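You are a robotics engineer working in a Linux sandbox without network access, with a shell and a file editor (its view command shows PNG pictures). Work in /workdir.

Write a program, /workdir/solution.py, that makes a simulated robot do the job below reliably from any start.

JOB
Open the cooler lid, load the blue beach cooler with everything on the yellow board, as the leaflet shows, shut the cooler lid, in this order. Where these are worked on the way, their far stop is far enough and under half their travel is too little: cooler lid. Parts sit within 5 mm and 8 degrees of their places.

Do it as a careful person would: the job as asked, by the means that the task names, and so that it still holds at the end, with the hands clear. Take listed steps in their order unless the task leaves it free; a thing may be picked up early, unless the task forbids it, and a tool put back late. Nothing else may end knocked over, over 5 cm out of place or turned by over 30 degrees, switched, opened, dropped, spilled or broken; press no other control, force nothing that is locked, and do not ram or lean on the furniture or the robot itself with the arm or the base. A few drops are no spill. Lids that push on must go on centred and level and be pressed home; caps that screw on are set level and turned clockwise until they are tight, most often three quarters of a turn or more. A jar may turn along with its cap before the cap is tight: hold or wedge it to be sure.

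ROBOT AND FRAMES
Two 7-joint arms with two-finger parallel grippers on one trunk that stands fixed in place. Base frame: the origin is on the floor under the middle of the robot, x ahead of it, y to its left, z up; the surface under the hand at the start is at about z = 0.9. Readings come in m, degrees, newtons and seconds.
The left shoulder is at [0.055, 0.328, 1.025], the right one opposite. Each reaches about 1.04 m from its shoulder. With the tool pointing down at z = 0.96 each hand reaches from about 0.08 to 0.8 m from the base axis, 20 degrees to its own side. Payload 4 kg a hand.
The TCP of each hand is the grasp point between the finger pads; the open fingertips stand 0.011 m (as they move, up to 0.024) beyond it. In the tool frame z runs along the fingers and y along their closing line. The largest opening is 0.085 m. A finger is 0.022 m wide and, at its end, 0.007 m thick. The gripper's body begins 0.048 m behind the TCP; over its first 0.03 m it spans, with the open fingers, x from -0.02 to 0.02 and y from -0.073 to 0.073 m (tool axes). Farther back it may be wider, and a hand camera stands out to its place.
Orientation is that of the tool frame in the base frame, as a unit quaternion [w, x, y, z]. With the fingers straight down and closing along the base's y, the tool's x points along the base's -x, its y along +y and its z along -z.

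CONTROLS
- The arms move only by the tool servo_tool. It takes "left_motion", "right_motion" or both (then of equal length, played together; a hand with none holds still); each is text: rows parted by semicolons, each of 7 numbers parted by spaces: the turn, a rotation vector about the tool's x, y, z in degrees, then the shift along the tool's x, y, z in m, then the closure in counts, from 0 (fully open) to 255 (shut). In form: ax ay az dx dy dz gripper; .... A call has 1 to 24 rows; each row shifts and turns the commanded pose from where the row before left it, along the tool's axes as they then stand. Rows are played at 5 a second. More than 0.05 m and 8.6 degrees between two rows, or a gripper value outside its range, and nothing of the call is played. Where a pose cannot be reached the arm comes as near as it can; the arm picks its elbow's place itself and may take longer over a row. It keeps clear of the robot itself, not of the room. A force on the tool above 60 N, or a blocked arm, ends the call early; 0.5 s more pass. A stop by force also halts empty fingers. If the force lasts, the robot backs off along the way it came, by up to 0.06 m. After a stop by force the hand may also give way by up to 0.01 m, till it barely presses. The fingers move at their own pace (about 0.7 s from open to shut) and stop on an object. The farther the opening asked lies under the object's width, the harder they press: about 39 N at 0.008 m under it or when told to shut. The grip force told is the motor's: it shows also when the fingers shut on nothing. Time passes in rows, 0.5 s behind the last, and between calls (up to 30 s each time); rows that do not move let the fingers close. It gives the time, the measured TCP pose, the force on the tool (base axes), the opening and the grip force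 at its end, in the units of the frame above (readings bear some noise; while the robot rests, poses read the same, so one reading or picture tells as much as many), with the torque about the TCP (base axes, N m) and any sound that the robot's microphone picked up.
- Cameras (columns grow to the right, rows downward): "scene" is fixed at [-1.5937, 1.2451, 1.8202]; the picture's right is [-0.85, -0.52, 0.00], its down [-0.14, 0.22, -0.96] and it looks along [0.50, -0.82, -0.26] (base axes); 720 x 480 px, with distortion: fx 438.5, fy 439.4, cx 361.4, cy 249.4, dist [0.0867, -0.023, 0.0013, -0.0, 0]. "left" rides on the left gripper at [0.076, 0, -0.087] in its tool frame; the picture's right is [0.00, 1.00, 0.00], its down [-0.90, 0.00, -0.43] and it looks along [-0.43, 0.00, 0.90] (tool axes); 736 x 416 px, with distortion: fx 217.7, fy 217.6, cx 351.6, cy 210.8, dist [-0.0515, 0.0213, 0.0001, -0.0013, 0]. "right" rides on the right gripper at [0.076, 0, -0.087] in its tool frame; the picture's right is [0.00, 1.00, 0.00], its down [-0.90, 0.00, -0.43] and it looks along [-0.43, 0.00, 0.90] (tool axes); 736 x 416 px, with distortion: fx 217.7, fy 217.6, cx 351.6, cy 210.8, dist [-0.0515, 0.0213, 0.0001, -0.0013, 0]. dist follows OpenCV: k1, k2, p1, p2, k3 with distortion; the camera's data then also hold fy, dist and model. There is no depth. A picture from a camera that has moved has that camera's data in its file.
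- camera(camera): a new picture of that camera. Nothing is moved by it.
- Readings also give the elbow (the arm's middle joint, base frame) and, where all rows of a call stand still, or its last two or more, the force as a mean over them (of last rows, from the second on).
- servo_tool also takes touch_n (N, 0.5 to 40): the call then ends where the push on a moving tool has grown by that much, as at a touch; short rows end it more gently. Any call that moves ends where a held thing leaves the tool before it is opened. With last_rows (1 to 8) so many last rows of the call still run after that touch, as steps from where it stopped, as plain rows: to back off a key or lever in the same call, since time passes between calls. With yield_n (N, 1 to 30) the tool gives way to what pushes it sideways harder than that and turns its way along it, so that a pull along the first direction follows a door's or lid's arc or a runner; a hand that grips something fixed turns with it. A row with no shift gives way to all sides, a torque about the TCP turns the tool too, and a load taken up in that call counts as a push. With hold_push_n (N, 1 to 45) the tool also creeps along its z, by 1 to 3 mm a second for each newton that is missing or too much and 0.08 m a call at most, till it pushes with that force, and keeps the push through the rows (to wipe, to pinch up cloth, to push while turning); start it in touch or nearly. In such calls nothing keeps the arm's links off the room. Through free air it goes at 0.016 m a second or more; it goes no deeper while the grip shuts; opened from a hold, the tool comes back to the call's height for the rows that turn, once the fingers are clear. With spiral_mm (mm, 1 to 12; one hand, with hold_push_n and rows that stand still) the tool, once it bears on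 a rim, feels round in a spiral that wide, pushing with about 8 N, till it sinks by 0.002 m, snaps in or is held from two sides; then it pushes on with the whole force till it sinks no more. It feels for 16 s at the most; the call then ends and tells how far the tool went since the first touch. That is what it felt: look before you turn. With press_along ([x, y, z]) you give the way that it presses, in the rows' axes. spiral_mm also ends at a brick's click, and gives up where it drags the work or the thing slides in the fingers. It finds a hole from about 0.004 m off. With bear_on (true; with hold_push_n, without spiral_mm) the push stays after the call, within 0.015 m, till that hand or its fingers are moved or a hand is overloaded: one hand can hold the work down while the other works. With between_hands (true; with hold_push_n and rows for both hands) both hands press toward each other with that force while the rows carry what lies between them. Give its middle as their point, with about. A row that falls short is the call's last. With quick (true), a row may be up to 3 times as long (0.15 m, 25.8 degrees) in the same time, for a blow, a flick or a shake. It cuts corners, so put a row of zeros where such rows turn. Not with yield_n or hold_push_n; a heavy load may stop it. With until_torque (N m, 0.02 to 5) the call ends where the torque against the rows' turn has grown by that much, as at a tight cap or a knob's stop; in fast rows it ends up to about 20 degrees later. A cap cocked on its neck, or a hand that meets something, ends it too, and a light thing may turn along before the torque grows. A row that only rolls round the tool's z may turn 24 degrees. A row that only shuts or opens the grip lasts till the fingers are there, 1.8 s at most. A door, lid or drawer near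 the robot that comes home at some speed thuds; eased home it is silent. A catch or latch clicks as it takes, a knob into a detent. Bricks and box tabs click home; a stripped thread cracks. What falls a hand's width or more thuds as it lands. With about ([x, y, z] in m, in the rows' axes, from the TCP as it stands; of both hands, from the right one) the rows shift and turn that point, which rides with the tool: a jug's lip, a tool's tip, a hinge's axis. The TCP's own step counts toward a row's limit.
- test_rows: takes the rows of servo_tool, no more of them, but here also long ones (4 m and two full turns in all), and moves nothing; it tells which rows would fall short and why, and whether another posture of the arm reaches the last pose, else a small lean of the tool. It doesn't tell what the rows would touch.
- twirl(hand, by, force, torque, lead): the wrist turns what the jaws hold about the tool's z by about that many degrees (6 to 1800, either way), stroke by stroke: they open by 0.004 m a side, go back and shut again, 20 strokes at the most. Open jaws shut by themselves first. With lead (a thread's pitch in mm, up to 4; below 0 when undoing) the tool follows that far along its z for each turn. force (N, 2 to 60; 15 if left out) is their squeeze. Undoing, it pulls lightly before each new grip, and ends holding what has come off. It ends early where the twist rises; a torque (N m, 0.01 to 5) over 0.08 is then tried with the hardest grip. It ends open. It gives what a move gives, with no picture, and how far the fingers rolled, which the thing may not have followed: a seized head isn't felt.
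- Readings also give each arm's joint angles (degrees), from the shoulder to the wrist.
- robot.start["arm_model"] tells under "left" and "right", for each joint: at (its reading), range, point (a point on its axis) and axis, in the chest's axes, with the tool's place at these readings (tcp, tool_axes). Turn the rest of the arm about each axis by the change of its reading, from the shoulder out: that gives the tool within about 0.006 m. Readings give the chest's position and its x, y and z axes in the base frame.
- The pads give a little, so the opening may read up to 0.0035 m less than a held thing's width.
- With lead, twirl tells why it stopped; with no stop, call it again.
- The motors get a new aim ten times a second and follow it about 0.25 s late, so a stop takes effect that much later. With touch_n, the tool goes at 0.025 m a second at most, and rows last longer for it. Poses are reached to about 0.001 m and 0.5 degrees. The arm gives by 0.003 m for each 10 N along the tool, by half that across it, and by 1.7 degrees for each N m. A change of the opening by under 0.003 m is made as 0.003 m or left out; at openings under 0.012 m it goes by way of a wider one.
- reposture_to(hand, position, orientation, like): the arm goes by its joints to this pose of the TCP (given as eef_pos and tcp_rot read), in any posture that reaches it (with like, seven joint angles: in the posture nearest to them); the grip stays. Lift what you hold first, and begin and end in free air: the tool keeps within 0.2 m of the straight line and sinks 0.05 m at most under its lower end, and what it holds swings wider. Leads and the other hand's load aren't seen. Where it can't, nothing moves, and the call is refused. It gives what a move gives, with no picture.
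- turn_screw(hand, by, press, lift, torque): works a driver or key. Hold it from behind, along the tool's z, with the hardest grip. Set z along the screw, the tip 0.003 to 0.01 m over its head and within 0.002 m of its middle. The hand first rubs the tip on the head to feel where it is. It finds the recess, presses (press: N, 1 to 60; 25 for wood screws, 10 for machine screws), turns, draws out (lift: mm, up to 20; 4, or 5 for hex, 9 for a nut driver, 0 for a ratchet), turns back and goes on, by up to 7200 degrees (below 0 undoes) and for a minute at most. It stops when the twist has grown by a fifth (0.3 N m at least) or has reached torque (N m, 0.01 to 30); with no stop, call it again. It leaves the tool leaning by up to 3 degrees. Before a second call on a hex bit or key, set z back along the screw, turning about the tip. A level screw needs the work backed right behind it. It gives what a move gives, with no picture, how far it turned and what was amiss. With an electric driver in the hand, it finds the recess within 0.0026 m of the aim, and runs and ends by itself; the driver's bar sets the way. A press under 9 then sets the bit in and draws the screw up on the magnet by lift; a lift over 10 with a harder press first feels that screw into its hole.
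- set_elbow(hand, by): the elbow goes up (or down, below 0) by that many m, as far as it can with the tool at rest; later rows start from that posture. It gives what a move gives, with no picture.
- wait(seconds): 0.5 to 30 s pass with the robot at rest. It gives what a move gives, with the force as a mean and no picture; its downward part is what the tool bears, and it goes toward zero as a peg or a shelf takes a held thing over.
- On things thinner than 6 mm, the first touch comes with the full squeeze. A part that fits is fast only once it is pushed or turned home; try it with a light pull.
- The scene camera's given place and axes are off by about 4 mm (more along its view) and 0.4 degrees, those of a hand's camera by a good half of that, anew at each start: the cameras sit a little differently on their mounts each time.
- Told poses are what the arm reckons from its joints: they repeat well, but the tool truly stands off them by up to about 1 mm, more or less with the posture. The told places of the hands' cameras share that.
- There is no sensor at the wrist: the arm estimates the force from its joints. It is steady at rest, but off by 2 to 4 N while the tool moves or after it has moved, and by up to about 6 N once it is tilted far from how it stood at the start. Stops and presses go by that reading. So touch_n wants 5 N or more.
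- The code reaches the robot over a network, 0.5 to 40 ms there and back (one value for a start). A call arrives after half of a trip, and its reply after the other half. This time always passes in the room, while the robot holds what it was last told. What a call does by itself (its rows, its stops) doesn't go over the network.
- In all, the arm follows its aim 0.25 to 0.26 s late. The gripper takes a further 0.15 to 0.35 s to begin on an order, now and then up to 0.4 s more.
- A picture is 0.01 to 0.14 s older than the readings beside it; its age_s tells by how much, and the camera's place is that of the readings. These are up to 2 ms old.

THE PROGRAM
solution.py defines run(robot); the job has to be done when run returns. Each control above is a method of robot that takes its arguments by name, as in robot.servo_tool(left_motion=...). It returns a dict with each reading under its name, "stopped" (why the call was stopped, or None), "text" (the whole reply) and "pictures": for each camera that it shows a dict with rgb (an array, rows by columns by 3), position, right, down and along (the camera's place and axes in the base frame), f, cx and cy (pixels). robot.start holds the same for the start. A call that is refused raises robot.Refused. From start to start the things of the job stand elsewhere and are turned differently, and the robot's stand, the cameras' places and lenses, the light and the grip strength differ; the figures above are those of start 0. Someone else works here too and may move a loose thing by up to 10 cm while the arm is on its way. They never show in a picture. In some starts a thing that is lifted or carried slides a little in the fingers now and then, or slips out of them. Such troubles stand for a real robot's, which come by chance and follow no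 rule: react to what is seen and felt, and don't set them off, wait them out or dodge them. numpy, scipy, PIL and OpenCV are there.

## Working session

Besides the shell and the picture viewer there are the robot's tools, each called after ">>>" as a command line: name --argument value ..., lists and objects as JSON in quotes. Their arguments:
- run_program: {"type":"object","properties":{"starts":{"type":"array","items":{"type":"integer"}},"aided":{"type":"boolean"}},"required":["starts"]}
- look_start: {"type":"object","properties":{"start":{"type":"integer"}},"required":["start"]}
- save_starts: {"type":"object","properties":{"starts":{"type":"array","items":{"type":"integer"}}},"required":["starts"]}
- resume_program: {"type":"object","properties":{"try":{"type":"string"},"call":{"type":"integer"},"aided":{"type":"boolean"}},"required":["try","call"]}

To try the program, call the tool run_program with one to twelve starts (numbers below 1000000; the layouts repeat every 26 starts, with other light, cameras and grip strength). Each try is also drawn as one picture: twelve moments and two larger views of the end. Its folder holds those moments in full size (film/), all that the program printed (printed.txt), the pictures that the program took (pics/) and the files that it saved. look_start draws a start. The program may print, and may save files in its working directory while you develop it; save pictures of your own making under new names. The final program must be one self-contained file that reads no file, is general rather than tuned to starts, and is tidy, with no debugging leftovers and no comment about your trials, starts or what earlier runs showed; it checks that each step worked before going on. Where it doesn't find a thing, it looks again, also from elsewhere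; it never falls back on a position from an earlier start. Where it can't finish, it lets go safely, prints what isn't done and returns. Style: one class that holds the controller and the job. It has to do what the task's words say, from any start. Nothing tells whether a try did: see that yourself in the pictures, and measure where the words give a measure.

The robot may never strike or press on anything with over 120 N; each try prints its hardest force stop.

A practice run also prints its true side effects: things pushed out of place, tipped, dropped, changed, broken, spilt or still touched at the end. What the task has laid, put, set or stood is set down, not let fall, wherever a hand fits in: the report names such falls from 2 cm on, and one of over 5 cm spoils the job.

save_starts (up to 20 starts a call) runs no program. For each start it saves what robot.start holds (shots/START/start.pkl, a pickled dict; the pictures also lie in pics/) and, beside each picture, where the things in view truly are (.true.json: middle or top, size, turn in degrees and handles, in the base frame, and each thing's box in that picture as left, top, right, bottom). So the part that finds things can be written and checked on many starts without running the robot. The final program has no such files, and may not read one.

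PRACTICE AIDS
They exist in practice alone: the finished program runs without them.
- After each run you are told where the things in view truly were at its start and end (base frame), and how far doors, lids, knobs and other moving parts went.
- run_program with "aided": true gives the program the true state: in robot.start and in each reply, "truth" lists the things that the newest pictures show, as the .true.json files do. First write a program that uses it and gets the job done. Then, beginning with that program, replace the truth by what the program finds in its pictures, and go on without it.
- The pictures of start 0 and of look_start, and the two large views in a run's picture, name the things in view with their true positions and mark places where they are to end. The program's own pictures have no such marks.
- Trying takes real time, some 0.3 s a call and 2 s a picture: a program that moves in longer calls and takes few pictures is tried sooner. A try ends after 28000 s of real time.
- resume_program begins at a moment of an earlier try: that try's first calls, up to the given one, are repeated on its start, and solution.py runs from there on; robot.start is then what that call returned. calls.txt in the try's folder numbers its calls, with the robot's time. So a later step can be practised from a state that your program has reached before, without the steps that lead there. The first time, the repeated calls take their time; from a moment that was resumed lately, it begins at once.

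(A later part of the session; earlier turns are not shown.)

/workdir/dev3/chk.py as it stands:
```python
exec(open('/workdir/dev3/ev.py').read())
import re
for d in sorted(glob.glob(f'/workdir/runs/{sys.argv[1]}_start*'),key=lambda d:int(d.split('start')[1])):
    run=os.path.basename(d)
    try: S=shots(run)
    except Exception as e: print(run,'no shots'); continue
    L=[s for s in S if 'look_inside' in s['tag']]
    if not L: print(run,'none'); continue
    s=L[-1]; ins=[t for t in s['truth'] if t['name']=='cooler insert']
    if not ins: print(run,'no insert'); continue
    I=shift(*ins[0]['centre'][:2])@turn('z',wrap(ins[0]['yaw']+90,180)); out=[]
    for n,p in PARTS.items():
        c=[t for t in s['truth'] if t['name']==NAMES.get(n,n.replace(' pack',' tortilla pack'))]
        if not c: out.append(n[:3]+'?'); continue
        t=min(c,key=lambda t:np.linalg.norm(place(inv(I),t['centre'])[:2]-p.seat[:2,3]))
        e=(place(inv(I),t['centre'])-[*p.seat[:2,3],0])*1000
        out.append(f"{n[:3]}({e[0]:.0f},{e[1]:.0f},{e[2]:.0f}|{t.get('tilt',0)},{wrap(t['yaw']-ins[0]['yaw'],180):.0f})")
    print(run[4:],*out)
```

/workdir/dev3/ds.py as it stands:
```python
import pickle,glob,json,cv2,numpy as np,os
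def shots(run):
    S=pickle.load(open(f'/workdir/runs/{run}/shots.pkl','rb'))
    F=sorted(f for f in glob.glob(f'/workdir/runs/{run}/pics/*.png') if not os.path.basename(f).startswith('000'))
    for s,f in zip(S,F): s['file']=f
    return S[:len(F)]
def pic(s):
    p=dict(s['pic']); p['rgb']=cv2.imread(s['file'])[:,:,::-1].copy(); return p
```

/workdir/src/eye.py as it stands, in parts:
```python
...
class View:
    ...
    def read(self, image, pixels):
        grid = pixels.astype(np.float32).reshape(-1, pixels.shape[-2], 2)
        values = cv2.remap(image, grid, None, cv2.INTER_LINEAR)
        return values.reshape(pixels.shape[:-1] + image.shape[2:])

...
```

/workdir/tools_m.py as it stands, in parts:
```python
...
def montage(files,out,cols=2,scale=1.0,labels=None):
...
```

>>> run_program --starts '[17,18,19,20,21,22,23,24,25]' --aided true

```text
start 17: the program ran to its end; ended at 561 s after 316 calls; force stops 0; side effects: none; picture: runs/022_start17/film.png
truly, at the start (base frame, m): cooler lid middle [0.603, -0.105, 1.078], turned to -0.0 degrees (shut 0.0, open 108.0); cooler insert middle [0.328, -0.04, 0.973], turned -89.0 degrees; warming stone middle [0.325, 0.14, 0.965], turned -89.0 degrees; warming stone middle [0.33, -0.22, 0.965], turned -89.0 degrees; yellow tortilla pack middle [0.332, -0.295, 0.965], turned -89.0 degrees; blue tortilla pack middle [0.323, 0.295, 0.965], turned -89.0 degrees; red tortilla pack middle [0.333, -0.375, 0.965], turned -89.0 degrees; green tortilla pack middle [0.324, 0.215, 0.965], turned -89.0 degrees; dial thermometer middle [0.241, -0.195, 0.928], turned 106.0 degrees; table marker middle [0.417, 0.218, 0.918], turned -176.0 degrees; dial middle [0.54, 0.44, 0.948], turned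 to 0.0 degrees (shut 0.0, open 355.0); kitchen timer middle [0.54, 0.44, 0.917], turned -100.0 degrees; cooler handle middle [0.507, -0.105, 1.0], turned to 112.0 degrees (shut 112.0, open 0.0); tortilla middle [0.565, 0.2, 0.906], its own corners [[0.618, 0.155, 0.906], [0.61, 0.253, 0.906], [0.511, 0.245, 0.906], [0.52, 0.146, 0.906]], 100% lying open; white plate middle [0.565, 0.2, 0.91], turned -90.0 degrees; press lever middle [0.659, -0.359, 0.939], turned to 183.0 degrees (shut 0.0, open 183.0)
truly, at the end (base frame, m): cooler lid middle [0.606, -0.105, 1.078], turned to -0.0 degrees (shut 0.0, open 108.0); table marker middle [0.56, -0.101, 1.009], turned 88.0 degrees; cooler leaflet middle [0.325, -0.74, 1.033], turned -90.0 degrees; dial middle [0.54, 0.44, 0.948], turned to 0.0 degrees (shut 0.0, open 355.0)
truly, parts that move: cooler lid turns from 0 (shut) to 108 (open) degrees: -0 at the start, -0 to 108 on the way, -0 at the end; dial turns from 0 (shut) to 355 (open) degrees: 0 at the start, 0 to 0 on the way, 0 at the end; cooler handle turns from 112 (shut) to 0 (open) degrees: 112 at the start, 112 to 112 on the way, 112 at the end; press lever turns from 0 (shut) to 183 (open) degrees: 183 at the start, 183 to 183 on the way, 183 at the end; middle drawer slides from 0 (shut) to 380 (open) mm: 0 at the start, 0 to 0 on the way, 0 at the end; left drawer slides from 0 (shut) to 380 (open) mm: 0 at the start, 0 to 0 on the way, 0 at the end
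insert: the insert is no longer where it was
   at 86 shot 9 load_insert>pick>see_standing>see_standing
471 SLOW lower marker 39
The cooler is loaded and shut.
561

start 18: the program ran to its end; ended at 541 s after 308 calls; force stops 0; side effects: none; picture: runs/022_start18/film.png
truly, at the start (base frame, m): cooler lid middle [0.603, -0.055, 1.078], turned to -0.0 degrees (shut 0.0, open 108.0); cooler insert middle [0.327, 0.009, 0.973], turned -113.0 degrees; warming stone middle [0.34, 0.19, 0.965], turned -90.0 degrees; warming stone middle [0.34, -0.17, 0.965], turned -90.0 degrees; yellow tortilla pack middle [0.34, -0.245, 0.965], turned -90.0 degrees; blue tortilla pack middle [0.34, 0.345, 0.965], turned -90.0 degrees; red tortilla pack middle [0.34, -0.325, 0.965], turned -90.0 degrees; green tortilla pack middle [0.34, 0.265, 0.965], turned -90.0 degrees; dial thermometer middle [0.246, -0.414, 0.928], turned 32.0 degrees; table marker middle [0.367, 0.393, 0.918], turned -79.0 degrees; dial middle [0.54, 0.49, 0.948], turned to 0.0 degrees (shut 0.0, open 355.0); tortilla middle [0.565, 0.25, 0.906], its own corners [[0.618, 0.205, 0.906], [0.61, 0.303, 0.906], [0.511, 0.295, 0.906], [0.52, 0.196, 0.906]], 100% lying open; white plate middle [0.565, 0.25, 0.91], turned -90.0 degrees; kitchen timer middle [0.54, 0.49, 0.917], turned -100.0 degrees; cooler handle middle [0.507, -0.055, 1.0], turned to 112.0 degrees (shut 112.0, open 0.0); press lever middle [0.659, -0.309, 0.939], turned to 183.0 degrees (shut 0.0, open 183.0)
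truly, at the end (base frame, m): cooler lid middle [0.758, -0.053, 1.166], turned to 108.0 degrees (shut 0.0, open 108.0); cooler insert middle [0.606, -0.048, 0.979], turned -90.0 degrees; warming stone middle [0.607, 0.062, 0.991], turned -90.0 degrees; warming stone middle [0.605, -0.158, 0.991], turned -90.0 degrees; yellow tortilla pack middle [0.605, 0.03, 0.991], turned -90.0 degrees; blue tortilla pack middle [0.607, -0.014, 0.991], turned -91.0 degrees; red tortilla pack middle [0.606, -0.083, 0.991], turned -90.0 degrees; green tortilla pack middle [0.607, -0.128, 0.991], turned -90.0 degrees; dial thermometer middle [0.244, -0.415, 0.928], turned 32.0 degrees; table marker middle [0.367, 0.388, 0.918], turned -80.0 degrees; cooler leaflet middle [0.325, -0.69, 1.033], turned -90.0 degrees; dial middle [0.54, 0.49, 0.948], turned to 0.0 degrees (shut 0.0, open 355.0)
truly, parts that move: cooler lid turns from 0 (shut) to 108 (open) degrees: -0 at the start, -0 to 108 on the way, 108 at the end; dial turns from 0 (shut) to 355 (open) degrees: 0 at the start, 0 to 0 on the way, 0 at the end; cooler handle turns from 112 (shut) to 0 (open) degrees: 112 at the start, 112 to 112 on the way, 112 at the end; press lever turns from 0 (shut) to 183 (open) degrees: 183 at the start, 183 to 183 on the way, 183 at the end; middle drawer slides from 0 (shut) to 380 (open) mm: 0 at the start, 0 to 0 on the way, 0 at the end; left drawer slides from 0 (shut) to 380 (open) mm: 0 at the start, 0 to 0 on the way, 0 at the end; kitchen scale tare button slides from 0 (shut) to 2 (open) mm: -0 at the start, -0 to -0 on the way, -0 at the end
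323 OFF locate thermometer [130. 813.  -0.] 0
326 OFF pin thermometer [129. 815.  -0.] 0
thermometer: the thermometer is no longer where it was
   at 330 shot 43 load_pin>lay_out>see_pin>see_pin
342 OFF locate thermometer [130. 813.  -0.] 0
345 OFF pin thermometer [130. 814.  -0.] 0
thermometer: the thermometer is no longer where it was
   at 349 shot 47 load_pin>lay_out>see_pin>see_pin
361 OFF locate thermometer [149. 784.  -5.] -16
364 OFF pin thermometer [132. 814.  -0.] 0
368 OFF pin thermometer [132. 812.  -0.] 0
thermometer: the fingers did not close on the part
   at 375 shot 51 load_pin>lay_out>take
387 OFF locate thermometer [130. 813.  -0.] 0
390 OFF pin thermometer [130. 815.  -0.] 0
393 OFF pin thermometer [130. 811.  -0.] 0
thermometer: the fingers did not close on the part
   at 400 shot 55 load_pin>lay_out>take
415 OFF locate thermometer [130. 814.  -0.] 0
419 OFF pin thermometer [130. 813.  -0.] 0
422 OFF pin thermometer [131. 810.  -1.] 0
thermometer: the fingers did not close on the part
   at 430 shot 60 load_pin>lay_out>take
448 OFF locate thermometer [130. 808.  -0.] 0
451 OFF pin thermometer [130. 809.  -0.] 0
thermometer: the thermometer is no longer where it was
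   at 455 shot 64 load_pin>lay_out>see_pin>see_pin
470 OFF locate thermometer [131. 808.  -0.] 0
473 OFF pin thermometer [130. 809.  -0.] 0
477 OFF pin thermometer [130. 809.  -0.] 0
thermometer: the fingers did not close on the part
   at 483 shot 69 load_pin>lay_out>take
501 OFF locate thermometer [130. 807.  -0.] 0
504 OFF pin thermometer [130. 809.  -0.] 0
thermometer: the thermometer is no longer where it was
   at 507 shot 73 load_pin>lay_out>see_pin>see_pin
524 OFF locate thermometer [130. 808.  -0.] 0
527 OFF pin thermometer [130. 809.  -0.] 0
thermometer: the thermometer is no longer where it was
   at 532 shot 78 load_pin>lay_out>see_pin>see_pin
Not done: thermometer, marker, shut the lid
541

start 19: the program ran to its end; ended at 486 s after 279 calls; force stops 0; side effects: none; picture: runs/022_start19/film.png
truly, at the start (base frame, m): cooler lid middle [0.603, -0.205, 1.078], turned to -0.0 degrees (shut 0.0, open 108.0); cooler insert middle [0.348, -0.164, 0.973], turned 170.0 degrees; warming stone middle [0.351, 0.064, 0.965], turned -89.0 degrees; warming stone middle [0.357, -0.296, 0.965], turned -89.0 degrees; yellow tortilla pack middle [0.359, -0.371, 0.965], turned -89.0 degrees; blue tortilla pack middle [0.349, 0.219, 0.965], turned -89.0 degrees; red tortilla pack middle [0.36, -0.451, 0.965], turned -89.0 degrees; green tortilla pack middle [0.35, 0.139, 0.965], turned -89.0 degrees; dial thermometer middle [0.402, -0.546, 0.928], turned 116.0 degrees; table marker middle [0.444, 0.184, 0.918], turned -59.0 degrees; cooler handle middle [0.507, -0.205, 1.0], turned to 112.0 degrees (shut 112.0, open 0.0); dial middle [0.54, 0.34, 0.948], turned to 0.0 degrees (shut 0.0, open 355.0); kitchen timer middle [0.54, 0.34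, 0.917], turned -100.0 degrees; beach cooler middle [0.605, -0.205, 0.982], turned -90.0 degrees; yellow parts board middle [0.354, -0.116, 0.922], turned -89.0 degrees; press lever middle [0.659, -0.459, 0.939], turned to 183.0 degrees (shut 0.0, open 183.0)
truly, at the end (base frame, m): cooler lid middle [0.6, -0.205, 1.078], turned to -0.0 degrees (shut 0.0, open 108.0); table marker middle [0.552, -0.205, 1.009], turned 89.0 degrees; cooler leaflet middle [0.317, -0.823, 1.033], turned -89.0 degrees
truly, parts that move: cooler lid turns from 0 (shut) to 108 (open) degrees: -0 at the start, -0 to 108 on the way, -0 at the end; cooler handle turns from 112 (shut) to 0 (open) degrees: 112 at the start, 112 to 112 on the way, 112 at the end; dial turns from 0 (shut) to 355 (open) degrees: 0 at the start, 0 to 0 on the way, 0 at the end; press lever turns from 0 (shut) to 183 (open) degrees: 183 at the start, 183 to 183 on the way, 183 at the end; middle drawer slides from 0 (shut) to 380 (open) mm: 0 at the start, 0 to 0 on the way, 0 at the end; left drawer slides from 0 (shut) to 380 (open) mm: 0 at the start, 0 to 0 on the way, 0 at the end; right drawer slides from 0 (shut) to 380 (open) mm: 0 at the start, 0 to 0 on the way, 0 at the end; kitchen scale tare button slides from 0 (shut) to 2 (open) mm: -0 at the start, -0 to -0 on the way, -0 at the end
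marker: the part slipped out of the fingers
   at 392 shot 47 load_pin>move>play>play
shut the lid: the right hand did not get where it was sent
   at 478 shot 54 leave_lid>move
The cooler is loaded and shut.
486

start 20: the program ran to its end; ended at 496 s after 267 calls; force stops 0; side effects: none; picture: runs/022_start20/film.png
truly, at the start (base frame, m): cooler lid middle [0.703, -0.255, 1.078], turned to -0.0 degrees (shut 0.0, open 108.0); cooler insert middle [0.428, -0.187, 0.973], turned -90.0 degrees; warming stone middle [0.429, -0.007, 0.965], turned -90.0 degrees; warming stone middle [0.427, -0.367, 0.965], turned -90.0 degrees; yellow tortilla pack middle [0.426, -0.442, 0.965], turned -90.0 degrees; blue tortilla pack middle [0.431, 0.148, 0.965], turned -90.0 degrees; red tortilla pack middle [0.425, -0.522, 0.965], turned -90.0 degrees; green tortilla pack middle [0.43, 0.068, 0.965], turned -90.0 degrees; dial thermometer middle [0.463, -0.622, 0.928], turned 95.0 degrees; table marker middle [0.515, 0.136, 0.918], turned -139.0 degrees; yellow parts board middle [0.428, -0.187, 0.922], turned -90.0 degrees; cooler handle middle [0.607, -0.255, 1.0], turned to 112.0 degrees (shut 112.0, open 0.0); dial middle [0.64, 0.29, 0.948], turned to 0.0 degrees (shut 0.0, open 355.0); kitchen timer middle [0.64, 0.29, 0.917], turned -100.0 degrees; beach cooler middle [0.705, -0.255, 0.982], turned -90.0 degrees; middle drawer middle [0.469, -0.368, 0.754], slid to 0.0 (shut 0.0, open 0.38)
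truly, at the end (base frame, m): cooler lid middle [0.715, -0.261, 1.078], turned to -0.0 degrees (shut 0.0, open 108.0); table marker middle [0.668, -0.259, 1.009], turned 91.0 degrees
truly, parts that move: cooler lid turns from 0 (shut) to 108 (open) degrees: -0 at the start, -0 to 108 on the way, -0 at the end; cooler handle turns from 112 (shut) to 0 (open) degrees: 112 at the start, 112 to 112 on the way, 112 at the end; dial turns from 0 (shut) to 355 (open) degrees: 0 at the start, 0 to 0 on the way, 0 at the end; middle drawer slides from 0 (shut) to 380 (open) mm: 0 at the start, 0 to 0 on the way, 0 at the end; press lever turns from 0 (shut) to 183 (open) degrees: 183 at the start, 183 to 183 on the way, 183 at the end; left drawer slides from 0 (shut) to 380 (open) mm: 0 at the start, 0 to 0 on the way, 0 at the end; kitchen scale tare button slides from 0 (shut) to 2 (open) mm: -0 at the start, -0 to -0 on the way, -0 at the end; right drawer slides from 0 (shut) to 380 (open) mm: 0 at the start, 0 to 0 on the way, 0 at the end
218 OFF held blue pack [ 3. -0.  7.] -2
thermometer: the part slipped out of the fingers
   at 349 shot 41 load_pin>lower>lower>feel>play>play
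The cooler is loaded and shut.
496

start 21: the program ran to its end; ended at 483 s after 282 calls; force stops 0; side effects: none; picture: runs/022_start21/film.png
truly, at the start (base frame, m): cooler lid middle [0.653, -0.205, 1.078], turned to -0.0 degrees (shut 0.0, open 108.0); cooler insert middle [0.412, -0.137, 0.967], turned -179.0 degrees; warming stone middle [0.382, 0.07, 0.965], turned -88.0 degrees; warming stone middle [0.394, -0.29, 0.965], turned -88.0 degrees; yellow tortilla pack middle [0.396, -0.365, 0.965], turned -88.0 degrees; blue tortilla pack middle [0.378, 0.225, 0.965], turned -88.0 degrees; red tortilla pack middle [0.398, -0.445, 0.965], turned -88.0 degrees; green tortilla pack middle [0.38, 0.145, 0.965], turned -88.0 degrees; dial thermometer middle [0.324, -0.521, 0.928], turned 141.0 degrees; table marker middle [0.476, -0.006, 0.918], turned 158.0 degrees; cooler handle middle [0.557, -0.205, 1.0], turned to 112.0 degrees (shut 112.0, open 0.0); dial middle [0.59, 0.34, 0.948], turned to 0.0 degrees (shut 0.0, open 355.0); kitchen timer middle [0.59, 0.34, 0.917], turned -100.0 degrees; yellow parts board middle [0.388, -0.11, 0.922], turned -88.0 degrees; beach cooler middle [0.655, -0.205, 0.982], turned -90.0 degrees; middle drawer middle [0.419, -0.318, 0.754], slid to 0.0 (shut 0.0, open 0.38)
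truly, at the end (base frame, m): cooler lid middle [0.808, -0.205, 1.166], turned to 108.0 degrees (shut 0.0, open 108.0); cooler insert middle [0.655, -0.202, 0.979], turned 90.0 degrees; warming stone middle [0.656, -0.092, 0.991], turned -90.0 degrees; warming stone middle [0.654, -0.311, 0.991], turned -90.0 degrees; yellow tortilla pack middle [0.652, -0.123, 0.991], turned -90.0 degrees; blue tortilla pack middle [0.655, -0.168, 0.991], turned -90.0 degrees; red tortilla pack middle [0.655, -0.236, 0.991], turned -90.0 degrees; green tortilla pack middle [0.655, -0.281, 0.991], turned -90.0 degrees; dial thermometer middle [0.703, -0.203, 1.002], turned 101.0 degrees; table marker middle [0.476, -0.006, 0.918], turned 158.0 degrees; cooler leaflet middle [0.368, -0.832, 1.033], turned -91.0 degrees
truly, parts that move: cooler lid turns from 0 (shut) to 108 (open) degrees: -0 at the start, -0 to 108 on the way, 108 at the end; cooler handle turns from 112 (shut) to 0 (open) degrees: 112 at the start, 112 to 112 on the way, 112 at the end; dial turns from 0 (shut) to 355 (open) degrees: 0 at the start, 0 to 0 on the way, 0 at the end; middle drawer slides from 0 (shut) to 380 (open) mm: 0 at the start, 0 to 0 on the way, 0 at the end; press lever turns from 0 (shut) to 183 (open) degrees: 183 at the start, 183 to 183 on the way, 183 at the end; left drawer slides from 0 (shut) to 380 (open) mm: 0 at the start, 0 to 0 on the way, 0 at the end; right drawer slides from 0 (shut) to 380 (open) mm: 0 at the start, 0 to 0 on the way, 0 at the end
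marker: the right hand did not get where it was sent
   at 350 shot 44 load_pin>lay_out>swing>move
marker: the right hand did not get where it was sent
   at 365 shot 47 load_pin>lay_out>swing>move
marker: the right hand did not get where it was sent
   at 380 shot 50 load_pin>lay_out>swing>move
marker: the right hand did not get where it was sent
   at 396 shot 53 load_pin>lay_out>swing>move
marker: the right hand did not get where it was sent
   at 412 shot 56 load_pin>lay_out>swing>move
marker: the right hand did not get where it was sent
   at 427 shot 59 load_pin>lay_out>swing>move
marker: the right hand did not get where it was sent
   at 443 shot 62 load_pin>lay_out>swing>move
marker: the right hand did not get where it was sent
   at 458 shot 65 load_pin>lay_out>swing>move
marker: the right hand did not get where it was sent
   at 473 shot 68 load_pin>lay_out>swing>move
Not done: marker, shut the lid
483

start 22: the program ran to its end; ended at 100 s after 48 calls; force stops 0; side effects: cl gauge is still touched; picture: runs/022_start22/film.png
truly, at the start (base frame, m): cooler lid middle [0.603, -0.105, 1.078], turned to -0.0 degrees (shut 0.0, open 108.0); cooler insert middle [0.311, -0.017, 0.973], turned 93.0 degrees; warming stone middle [0.326, 0.139, 0.965], turned -90.0 degrees; warming stone middle [0.325, -0.221, 0.965], turned -90.0 degrees; yellow tortilla pack middle [0.325, -0.296, 0.965], turned -90.0 degrees; blue tortilla pack middle [0.326, 0.294, 0.965], turned -90.0 degrees; red tortilla pack middle [0.325, -0.376, 0.965], turned -90.0 degrees; green tortilla pack middle [0.326, 0.214, 0.965], turned -90.0 degrees; dial thermometer middle [0.238, -0.429, 0.928], turned -126.0 degrees; table marker middle [0.383, 0.389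, 0.918], turned -153.0 degrees; dial middle [0.54, 0.44, 0.948], turned to 0.0 degrees (shut 0.0, open 355.0); kitchen timer middle [0.54, 0.44, 0.917], turned -100.0 degrees; cooler handle middle [0.507, -0.105, 1.0], turned to 112.0 degrees (shut 112.0, open 0.0); tortilla middle [0.565, 0.2, 0.906], its own corners [[0.618, 0.155, 0.906], [0.61, 0.253, 0.906], [0.511, 0.245, 0.906], [0.52, 0.146, 0.906]], 100% lying open; white plate middle [0.565, 0.2, 0.91], turned -90.0 degrees; press lever middle [0.659, -0.359, 0.939], turned to 183.0 degrees (shut 0.0, open 183.0)
truly, at the end (base frame, m): cooler lid middle [0.758, -0.105, 1.166], turned to 108.0 degrees (shut 0.0, open 108.0); cooler insert middle [0.311, -0.017, 0.973], turned 93.0 degrees; warming stone middle [0.326, 0.139, 0.965], turned -90.0 degrees; warming stone middle [0.325, -0.221, 0.965], turned -90.0 degrees; yellow tortilla pack middle [0.325, -0.296, 0.965], turned -90.0 degrees; blue tortilla pack middle [0.326, 0.294, 0.965], turned -90.0 degrees; red tortilla pack middle [0.325, -0.376, 0.965], turned -90.0 degrees; green tortilla pack middle [0.326, 0.214, 0.965], turned -90.0 degrees; dial thermometer middle [0.063, -0.451, 0.75], turned -94.0 degrees; table marker middle [0.383, 0.389, 0.918], turned -153.0 degrees; cooler leaflet middle [0.332, -0.729, 1.033], turned -90.0 degrees; middle drawer middle [0.369, -0.218, 0.754], slid to 0.0 (shut 0.0, open 0.38); yellow parts board middle [0.325, -0.041, 0.922], turned -90.0 degrees; cooler handle middle [0.508, -0.106, 1.0], turned to 112.0 degrees (shut 112.0, open 0.0); dial middle [0.54, 0.44, 0.948], turned to 0.0 degrees (shut 0.0, open 355.0)
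truly, parts that move: cooler lid turns from 0 (shut) to 108 (open) degrees: -0 at the start, -0 to 108 on the way, 108 at the end; dial turns from 0 (shut) to 355 (open) degrees: 0 at the start, 0 to 0 on the way, 0 at the end; cooler handle turns from 112 (shut) to 0 (open) degrees: 112 at the start, 112 to 112 on the way, 112 at the end; press lever turns from 0 (shut) to 183 (open) degrees: 183 at the start, 183 to 183 on the way, 183 at the end; middle drawer slides from 0 (shut) to 380 (open) mm: 0 at the start, 0 to 0 on the way, 0 at the end; right drawer slides from 0 (shut) to 380 (open) mm: 0 at the start, 0 to 0 on the way, 0 at the end
secure the thermometer: the right hand did not get where it was sent
   at 95 shot 9 lay_out>move
CRASH 100.1 Trouble('the right hand does not get clear') [('run', 1228), ('run', 1159), ('work', 1148), ('insist', 1225), ('insist', 1141), ('back_off', 1223), ('back_off', 740), ('limber', 695), ('unwind', 685)]

start 23: the program ran to its end; ended at 534 s after 289 calls; force stops 0; side effects: none; picture: runs/022_start23/film.png
truly, at the start (base frame, m): cooler lid middle [0.653, -0.105, 1.078], turned to -0.0 degrees (shut 0.0, open 108.0); cooler insert middle [0.382, -0.029, 0.973], turned -91.0 degrees; warming stone middle [0.384, 0.151, 0.965], turned -91.0 degrees; warming stone middle [0.38, -0.209, 0.965], turned -91.0 degrees; yellow tortilla pack middle [0.379, -0.284, 0.965], turned -91.0 degrees; blue tortilla pack middle [0.385, 0.306, 0.965], turned -91.0 degrees; red tortilla pack middle [0.379, -0.364, 0.965], turned -91.0 degrees; green tortilla pack middle [0.384, 0.226, 0.965], turned -91.0 degrees; dial thermometer middle [0.329, -0.435, 0.928], turned 70.0 degrees; table marker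 middle [0.291, 0.171, 0.918], turned 135.0 degrees; dial middle [0.59, 0.44, 0.948], turned to 0.0 degrees (shut 0.0, open 355.0); kitchen timer middle [0.59, 0.44, 0.917], turned -100.0 degrees; cooler handle middle [0.557, -0.105, 1.0], turned to 112.0 degrees (shut 112.0, open 0.0); tortilla middle [0.615, 0.2, 0.906], its own corners [[0.668, 0.155, 0.906], [0.66, 0.253, 0.906], [0.561, 0.245, 0.906], [0.57, 0.146, 0.906]], 100% lying open; white plate middle [0.615, 0.2, 0.91], turned -90.0 degrees; yellow parts board middle [0.382, -0.029, 0.922], turned -91.0 degrees
truly, at the end (base frame, m): cooler lid middle [0.657, -0.106, 1.078], turned to -0.0 degrees (shut 0.0, open 108.0); table marker middle [0.61, -0.103, 1.009], turned 88.0 degrees; cooler leaflet middle [0.37, -0.726, 1.033], turned -89.0 degrees
truly, parts that move: cooler lid turns from 0 (shut) to 108 (open) degrees: -0 at the start, -0 to 108 on the way, -0 at the end; dial turns from 0 (shut) to 355 (open) degrees: 0 at the start, 0 to 0 on the way, 0 at the end; cooler handle turns from 112 (shut) to 0 (open) degrees: 112 at the start, 112 to 112 on the way, 112 at the end; press lever turns from 0 (shut) to 183 (open) degrees: 183 at the start, 183 to 183 on the way, 183 at the end; middle drawer slides from 0 (shut) to 380 (open) mm: 0 at the start, 0 to 0 on the way, 0 at the end; left drawer slides from 0 (shut) to 380 (open) mm: 0 at the start, 0 to 0 on the way, 0 at the end; right drawer slides from 0 (shut) to 380 (open) mm: 0 at the start, 0 to 0 on the way, 0 at the end
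insert: the insert is no longer where it was
   at 85 shot 9 load_insert>pick>see_standing>see_standing
The cooler is loaded and shut.
534

start 24: the program ran to its end; ended at 487 s after 279 calls; force stops 0; side effects: none; picture: runs/022_start24/film.png
truly, at the start (base frame, m): cooler lid middle [0.603, -0.205, 1.078], turned to -0.0 degrees (shut 0.0, open 108.0); cooler insert middle [0.345, -0.107, 0.972], turned 1.0 degrees; warming stone middle [0.338, 0.046, 0.965], turned -91.0 degrees; warming stone middle [0.332, -0.314, 0.965], turned -91.0 degrees; yellow tortilla pack middle [0.331, -0.389, 0.965], turned -91.0 degrees; blue tortilla pack middle [0.34, 0.201, 0.965], turned -91.0 degrees; red tortilla pack middle [0.329, -0.469, 0.965], turned -91.0 degrees; green tortilla pack middle [0.339, 0.121, 0.965], turned -91.0 degrees; dial thermometer middle [0.299, -0.249, 0.928], turned -114.0 degrees; table marker middle [0.329, 0.252, 0.918], turned -105.0 degrees; cooler handle middle [0.507, -0.205, 1.0], turned to 112.0 degrees (shut 112.0, open 0.0); dial middle [0.54, 0.34, 0.948], turned to 0.0 degrees (shut 0.0, open 355.0); kitchen timer middle [0.54, 0.34, 0.917], turned -100.0 degrees; yellow parts board middle [0.335, -0.134, 0.922], turned -91.0 degrees; beach cooler middle [0.605, -0.205, 0.982], turned -90.0 degrees; press lever middle [0.659, -0.459, 0.939], turned to 183.0 degrees (shut 0.0, open 183.0)
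truly, at the end (base frame, m): cooler lid middle [0.611, -0.205, 1.078], turned to -0.0 degrees (shut 0.0, open 108.0); table marker middle [0.564, -0.207, 1.009], turned 91.0 degrees; cooler leaflet middle [0.329, -0.83, 1.033], turned -89.0 degrees
truly, parts that move: cooler lid turns from 0 (shut) to 108 (open) degrees: -0 at the start, -0 to 108 on the way, -0 at the end; cooler handle turns from 112 (shut) to 0 (open) degrees: 112 at the start, 112 to 112 on the way, 112 at the end; dial turns from 0 (shut) to 355 (open) degrees: 0 at the start, 0 to 0 on the way, 0 at the end; press lever turns from 0 (shut) to 183 (open) degrees: 183 at the start, 183 to 183 on the way, 183 at the end; middle drawer slides from 0 (shut) to 380 (open) mm: 0 at the start, 0 to 0 on the way, 0 at the end; left drawer slides from 0 (shut) to 380 (open) mm: 0 at the start, 0 to 0 on the way, 0 at the end; kitchen scale tare button slides from 0 (shut) to 2 (open) mm: -0 at the start, -0 to -0 on the way, -0 at the end
138 OFF held right stone [ 0. -0. -6.] 0
marker: the fingers met something on their way
   at 357 shot 45 load_pin>lay_out>take
The cooler is loaded and shut.
487

start 25: the program ran to its end; ended at 573 s after 313 calls; force stops 0; side effects: none; picture: runs/022_start25/film.png
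truly, at the start (base frame, m): cooler lid middle [0.603, -0.055, 1.078], turned to -0.0 degrees (shut 0.0, open 108.0); cooler insert middle [0.337, 0.02, 0.973], turned -89.0 degrees; warming stone middle [0.335, 0.2, 0.965], turned -89.0 degrees; warming stone middle [0.34, -0.16, 0.965], turned -89.0 degrees; yellow tortilla pack middle [0.341, -0.235, 0.965], turned -89.0 degrees; blue tortilla pack middle [0.333, 0.355, 0.965], turned -89.0 degrees; red tortilla pack middle [0.342, -0.315, 0.965], turned -89.0 degrees; green tortilla pack middle [0.334, 0.275, 0.965], turned -89.0 degrees; dial thermometer middle [0.414, -0.378, 0.928], turned 146.0 degrees; table marker middle [0.235, 0.233, 0.923], turned 141.0 degrees; dial middle [0.54, 0.49, 0.948], turned to 0.0 degrees (shut 0.0, open 355.0); tortilla middle [0.565, 0.25, 0.906], its own corners [[0.618, 0.205, 0.906], [0.61, 0.303, 0.906], [0.511, 0.295, 0.906], [0.52, 0.196, 0.906]], 100% lying open; white plate middle [0.565, 0.25, 0.91], turned -90.0 degrees; kitchen timer middle [0.54, 0.49, 0.917], turned -100.0 degrees; cooler handle middle [0.507, -0.055, 1.0], turned to 112.0 degrees (shut 112.0, open 0.0); press lever middle [0.659, -0.309, 0.939], turned to 183.0 degrees (shut 0.0, open 183.0)
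truly, at the end (base frame, m): cooler lid middle [0.757, -0.055, 1.166], turned to 108.0 degrees (shut 0.0, open 108.0); cooler insert middle [0.605, -0.053, 0.979], turned -90.0 degrees; warming stone middle [0.604, 0.057, 0.991], turned -90.0 degrees; warming stone middle [0.607, -0.163, 0.991], turned -90.0 degrees; yellow tortilla pack middle [0.605, 0.025, 0.991], turned -90.0 degrees; blue tortilla pack middle [0.602, -0.018, 0.991], turned -90.0 degrees; red tortilla pack middle [0.605, -0.088, 0.991], turned -90.0 degrees; green tortilla pack middle [0.606, -0.132, 0.991], turned -90.0 degrees; dial thermometer middle [0.654, -0.053, 1.002], turned 57.0 degrees; table marker middle [0.235, 0.233, 0.923], turned 141.0 degrees; yellow parts board middle [0.337, 0.02, 0.922], turned -89.0 degrees; cooler handle middle [0.507, -0.054, 1.0], turned to 112.0 degrees (shut 112.0, open 0.0); tortilla middle [0.565, 0.25, 0.906], its own corners [[0.618, 0.205, 0.906], [0.61, 0.303, 0.906], [0.511, 0.295, 0.906], [0.52, 0.196, 0.906]], 100% lying open; white plate middle [0.565, 0.25, 0.91], turned -90.0 degrees; beach cooler middle [0.605, -0.054, 0.982], turned -90.0 degrees; cooler leaflet middle [0.325, -0.69, 1.033], turned -90.0 degrees
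truly, parts that move: cooler lid turns from 0 (shut) to 108 (open) degrees: -0 at the start, -0 to 108 on the way, 108 at the end; dial turns from 0 (shut) to 355 (open) degrees: 0 at the start, 0 to 0 on the way, 0 at the end; cooler handle turns from 112 (shut) to 0 (open) degrees: 112 at the start, 112 to 112 on the way, 112 at the end; press lever turns from 0 (shut) to 183 (open) degrees: 183 at the start, 183 to 183 on the way, 183 at the end; middle drawer slides from 0 (shut) to 380 (open) mm: 0 at the start, 0 to 0 on the way, 0 at the end; left drawer slides from 0 (shut) to 380 (open) mm: 0 at the start, 0 to 0 on the way, 0 at the end; right drawer slides from 0 (shut) to 380 (open) mm: 0 at the start, 0 to 0 on the way, 0 at the end
123 OFF held left stone [-1.  1. -4.] 0
379 OFF pin marker [-21. -56.   1.] -35
marker: the left hand did not get where it was sent
   at 383 shot 44 load_pin>lay_out>swing>move
404 OFF pin marker [-20. -49.  15.] 2
marker: the marker is no longer where it was
   at 410 shot 49 load_pin>lay_out>see_pin>see_pin
425 OFF pin marker [-23. -50.  15.] 3
marker: the marker is no longer where it was
   at 432 shot 53 load_pin>lay_out>see_pin>see_pin
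450 OFF pin marker [-20. -49.  -2.] -50
marker: the left hand did not get where it was sent
   at 455 shot 57 load_pin>lay_out>swing>move
472 OFF pin marker [-20. -48.  -1.] -50
marker: the left hand did not get where it was sent
   at 477 shot 60 load_pin>lay_out>swing>move
496 OFF pin marker [-21. -56.   0.] -35
marker: the left hand did not get where it was sent
   at 501 shot 64 load_pin>lay_out>swing>move
518 OFF pin marker [-22. -55.   0.] -35
marker: the left hand did not get where it was sent
   at 522 shot 67 load_pin>lay_out>swing>move
540 OFF pin marker [-9. 27.  2.] -35
546 OFF pin marker [-9. 39.  0.] -38
marker: the left hand did not get where it was sent
   at 551 shot 71 load_pin>lay_out>swing>move
565 OFF pin marker [-19. -50.  10.] -50
marker: the left hand did not get where it was sent
   at 570 shot 74 load_pin>lay_out>swing>move
Not done: marker, shut the lid
573
```

```bash
cd /workdir && cat > dev3/tr.sh <<'E'
# usage: tr.sh run start nth before
grep -n "TROUBLE" -B${4:-3} runs/$1_start$2/log.txt | awk -v n=${3:-1} 'BEGIN{k=1} /^--$/{k++; next} k==n{print}' | sed 's/right hand out of reach, approached as far as the arm can/OOR/; s/left hand out of reach, approached as far as the arm can/OOR/' | cut -c1-260
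E
for a in "21 1 4" "22 1 14" "25 1 4" "19 2 3" "24 1 5"; do echo "== $a"; bash dev3/tr.sh 022 $a; done; python3 dev3/chk.py 022
```

```text
== 21 1 4
254- 345.2 move travel r [ 0.416 -0.059  1.082] e [-0.7  0.7 -1. ] F [-2.7, 2.3, -0.1] w 0.0853 J [ 26   3  -6 102 -10  52 -30] 
255- 345.2   LOOK 44 marker see_pin<see_pin
256- 345.2      pin marker [0.476, -0.006, 0.918] 158.0 90 err [-0.7 -0.1 -0.5] 0
257- 349.8 move swing r [0.488 0.028 1.098] e [-5.8 -7.  -2.3] F [-0.8, -0.3, 0.5] w 0.0156 J [ 44  47   6  27   1 118  26]  OOR: row 11 (row 11: joint 6 at its end (1 is at the shoulder); short by 0.008 m and 5
258: 349.8 TROUBLE the right hand did not get where it was sent ['load_pin', 'lay_out', 'swing', 'move']
== 22 1 14
31-  73.7      locate thermometer [0.238, -0.429, 0.928] -126.0 90 err [ 1.4 -3.1 -0.4] 0
32-  76.9 move travel r [ 0.162 -0.363  1.093] e [-0.2 -1.   0.2] F [-0.3, -0.4, -1.6] w 0.0853 J [ 11 -40 -14 124  15  88 -19] 
33-  76.9   LOOK 8 secure the thermometer see_pin<see_pin
34-  76.9      pin thermometer [0.238, -0.429, 0.928] -126.0 90 err [ 1.5  0.1 -0.4] 0
35-  82.2 move swing r [ 0.181 -0.519  1.076] e [-0.   0.6 -0.9] F [3.1, 0.5, 0.4] w 0.0164 J [ 69 -86  27 106  31 114 111] 
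36-  83.1 move lay_out r [ 0.208 -0.481  1.011] e [-0.8 -0.3  0. ] F [2.6, -0.6, -0.4] w 0.0164 J [ 66 -88  36 120  35 101 113] 
37-  83.1   LOOK 9 secure the thermometer see_pin<see_pin
38-  83.1      pin thermometer [0.238, -0.429, 0.928] -126.0 90 err [ 0.5  1.3 -0.2] 0
39-  84.7 move swing r [ 0.218 -0.463  0.983] e [ 0.5 -0.2 -0.4] F [0.7, -0.5, 0.2] w 0.0164 J [ 67 -90  38 126  37  97 111] 
40-  85.4 move lay_out r [ 0.226 -0.453  0.967] e [0.1 0.1 0.2] F [0.5, -0.9, 0.1] w 0.0164 J [ 68 -92  39 129  39  94 109] 
41-  87.3 feel take r [ 0.236 -0.439  0.942] e [-0.3 -0.3  0.2] F [0.8, -2.0, -0.7] w 0.0164 J [ 69 -93  42 133  43  91 107] 
42-  88.4 grip take r [ 0.236 -0.44   0.943] e [ 0.   0.  -0.1] F [0.8, -2.0, -0.7] w 0.0057 J [ 69 -93  42 133  43  91 107] 
43-  89.9 move take r [ 0.222 -0.458  0.975] e [ 0.2 -0.3  0.2] F [0.6, 0.7, -1.7] w 0.0057 J [ 67 -90  38 128  38  96 110] 
44-  94.6 move lay_out r [ 0.248 -0.336  0.977] e [-20.3 -64.4 104.1] F [2.6, -0.8, -1.1] w 0.0057 J [108 -73  18 114  28 117 175]  OOR: row 21 (row 21: joint 6, 7 at its end (1 is at the shoulder); short by 0.003 m an
45:  94.6 TROUBLE the right hand did not get where it was sent ['lay_out', 'move']
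== 25 1 4
259- 378.7 move travel l [0.165 0.283 1.082] e [ 0.2 -1.4  0.5] F [1.5, -0.5, -1.1] w 0.0851 J [ -5 -42  12 127 -15  84  12] 
260- 378.7   LOOK 44 marker see_pin<see_pin
261- 378.7      pin marker [0.235, 0.233, 0.923] 141.0 108 err [-20.8 -55.7   0.6] -35
262- 383.4 move swing l [0.101 0.086 1.045] e [21.9 64.  11.9] F [1.1, -1.2, 1.6] w 0.016 J [-12 -40 -65 112  -7  86  14]  OOR: row 12 (row 12: the arm would meet the robot's body; short by 0.013 m and 7.0 degr
263: 383.4 TROUBLE the left hand did not get where it was sent ['load_pin', 'lay_out', 'swing', 'move']
== 19 2 3
331- 475.3 shut_lid insist r [ 0.48  -0.204  1.088] e [-0.7  0.2  0.1] F [0.0, -5.8, 1.2] w 0.0799 J [ 31  -7  -5 128  68  30 -90]  heard: click
332- 477.1 grip leave_lid r [ 0.479 -0.204  1.088] e [-0.1 -0.1 -0.5] F [0.0, 0.2, 2.1] w 0.0851 J [ 31  -7  -5 129  68  30 -90] 
333- 478.2 move leave_lid r [ 0.432 -0.204  1.124] e [1.3 5.9 2.2] F [0.6, -0.5, 0.7] w 0.0851 J [ 35 -15  -8 126  54  40 -78] 
334: 478.2 TROUBLE the right hand did not get where it was sent ['leave_lid', 'move']
== 24 1 5
259- 351.7      pin marker [0.329, 0.252, 0.918] -105.0 90 err [ 0.7 -1.6 -0.5] 0
260- 354.2 move swing l [0.341 0.247 0.988] e [-0.4 -0.1 -1.5] F [1.3, -0.5, 0.4] w 0.0163 J [  9   2  -8 116   1  61   0] 
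261- 354.9 move lay_out l [0.341 0.247 0.968] e [0.3 0.3 0. ] F [-1.0, -1.6, 0.4] w 0.0163 J [  8   4  -8 118   0  58   1] 
262- 356.2 feel take l [0.341 0.247 0.938] e [ 0.2  0.3 22.4] F [-0.9, -0.8, 0.5] w 0.0163 J [  8   5  -8 119   1  56   1] stopped in row 4 (left hand): the force on the tool changed by as much as was asked; the commanded pose now li
263- 357.2 feel take l [0.341 0.247 0.938] e [ 0.3  0.3 22.4] F [-0.6, -1.0, 1.8] w 0.0163 J [  8   5  -8 119   1  56   0] stopped in row 2 (left hand): the force on the tool changed by as much as was asked; the commanded pose now li
264: 357.2 TROUBLE the fingers met something on their way ['load_pin', 'lay_out', 'take']
start17 ins(0,0,979|0,0) lef(1,1,991|0,0) rig(0,1,991|0,0) yel(2,0,991|0,-1) blu(0,-2,991|0,-1) gre(-3,-1,991|0,0) red(1,1,991|0,0) the(-1,0,1002|0,78) mar(0,0,1009|1,-2)
start18 ins(0,0,979|0,0) lef(1,1,991|0,0) rig(-1,-1,991|0,0) yel(-1,-1,991|0,0) blu(1,-1,991|0,-1) gre(1,-2,991|0,0) red(0,0,991|0,0) the(-410,-367,928|90,-58) mar(-191,436,918|90,10)
start19 ins(0,0,979|0,0) lef(1,-0,991|0,0) rig(1,-1,991|0,1) yel(-0,-0,991|0,0) blu(0,-1,991|0,0) gre(-3,-1,991|0,1) red(1,1,991|0,1) the(1,-0,1002|0,34) mar(0,-1,1009|1,0)
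start20 ins(0,0,979|0,0) lef(2,0,991|0,0) rig(0,0,991|0,0) yel(1,0,991|0,0) blu(-2,-1,991|0,0) gre(1,-1,991|0,0) red(0,0,991|0,0) the(0,0,1002|2,37) mar(-0,-0,1009|2,0)
start21 ins(0,0,979|0,0) lef(1,1,991|0,0) rig(-1,1,991|0,0) yel(-3,1,991|0,0) blu(0,-1,991|0,0) gre(0,-1,991|0,0) red(0,2,991|0,0) the(-0,-1,1002|2,11) mar(-131,196,918|90,68)
start22 ins(-0,0,973|0,0) lef(23,46,965|0,-3) rig(3,-95,965|0,-3) yel(-1,-358,965|0,-3) blu(31,274,965|0,-3) gre(27,308,965|0,-3) red(-5,-324,965|0,-3) the(-142,-408,928|90,-39) mar(141,402,918|90,-66)
start23 ins(-0,0,979|0,0) lef(0,1,991|0,0) rig(2,1,991|0,1) yel(2,1,991|0,0) blu(1,-1,991|0,0) gre(2,1,991|0,0) red(2,2,991|0,0) the(-0,1,1002|0,19) mar(-0,0,1009|2,0)
start24 ins(0,0,979|0,0) lef(1,-0,991|0,0) rig(1,-1,991|0,0) yel(3,-0,991|0,0) blu(-2,-3,991|0,0) gre(1,-0,991|0,0) red(-3,-1,991|0,0) the(0,-1,1002|0,-9) mar(0,-1,1009|2,2)
start25 ins(0,0,979|0,0) lef(-1,1,991|0,0) rig(2,-1,991|0,0) yel(0,-1,991|0,0) blu(-3,-0,991|0,0) gre(1,-1,991|0,0) red(0,1,991|0,0) the(1,0,1002|2,-33) mar(-322,286,923|108,51)
```

```bash
cd /workdir && cat > dev3/m2.py <<'E'
exec(open('/workdir/dev3/ev.py').read())
F=[];L=[]
for a in sys.argv[1].split(','):
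    r,st,i=a.split(':'); s=shots(f'{r}_start{st}')[int(i)]; F.append(s['file']); L.append(f"{a} {s['name']} {s['tag']}")
montage(F,'v/a.png',cols=int(sys.argv[2]) if len(sys.argv)>2 else 2,labels=L,scale=float(sys.argv[3]) if len(sys.argv)>3 else 1)
E
grep "LOOK" runs/022_start18/log.txt | sed -n 38,43p; python3 dev3/m2.py 022:18:37,022:18:41,022:25:43,022:25:44,022:17:9,022:21:44
```

```text
 304.9   LOOK 37 thermometer locate_pin<locate_pin
 308.4   LOOK 38 thermometer locate_pin<locate_pin
 311.4   LOOK 39 thermometer locate_pin<locate_pin
 319.7   LOOK 40 thermometer locate_pin<locate_pin
 323.3   LOOK 41 thermometer locate_pin<locate_pin
 326.5   LOOK 42 thermometer see_pin<see_pin
```

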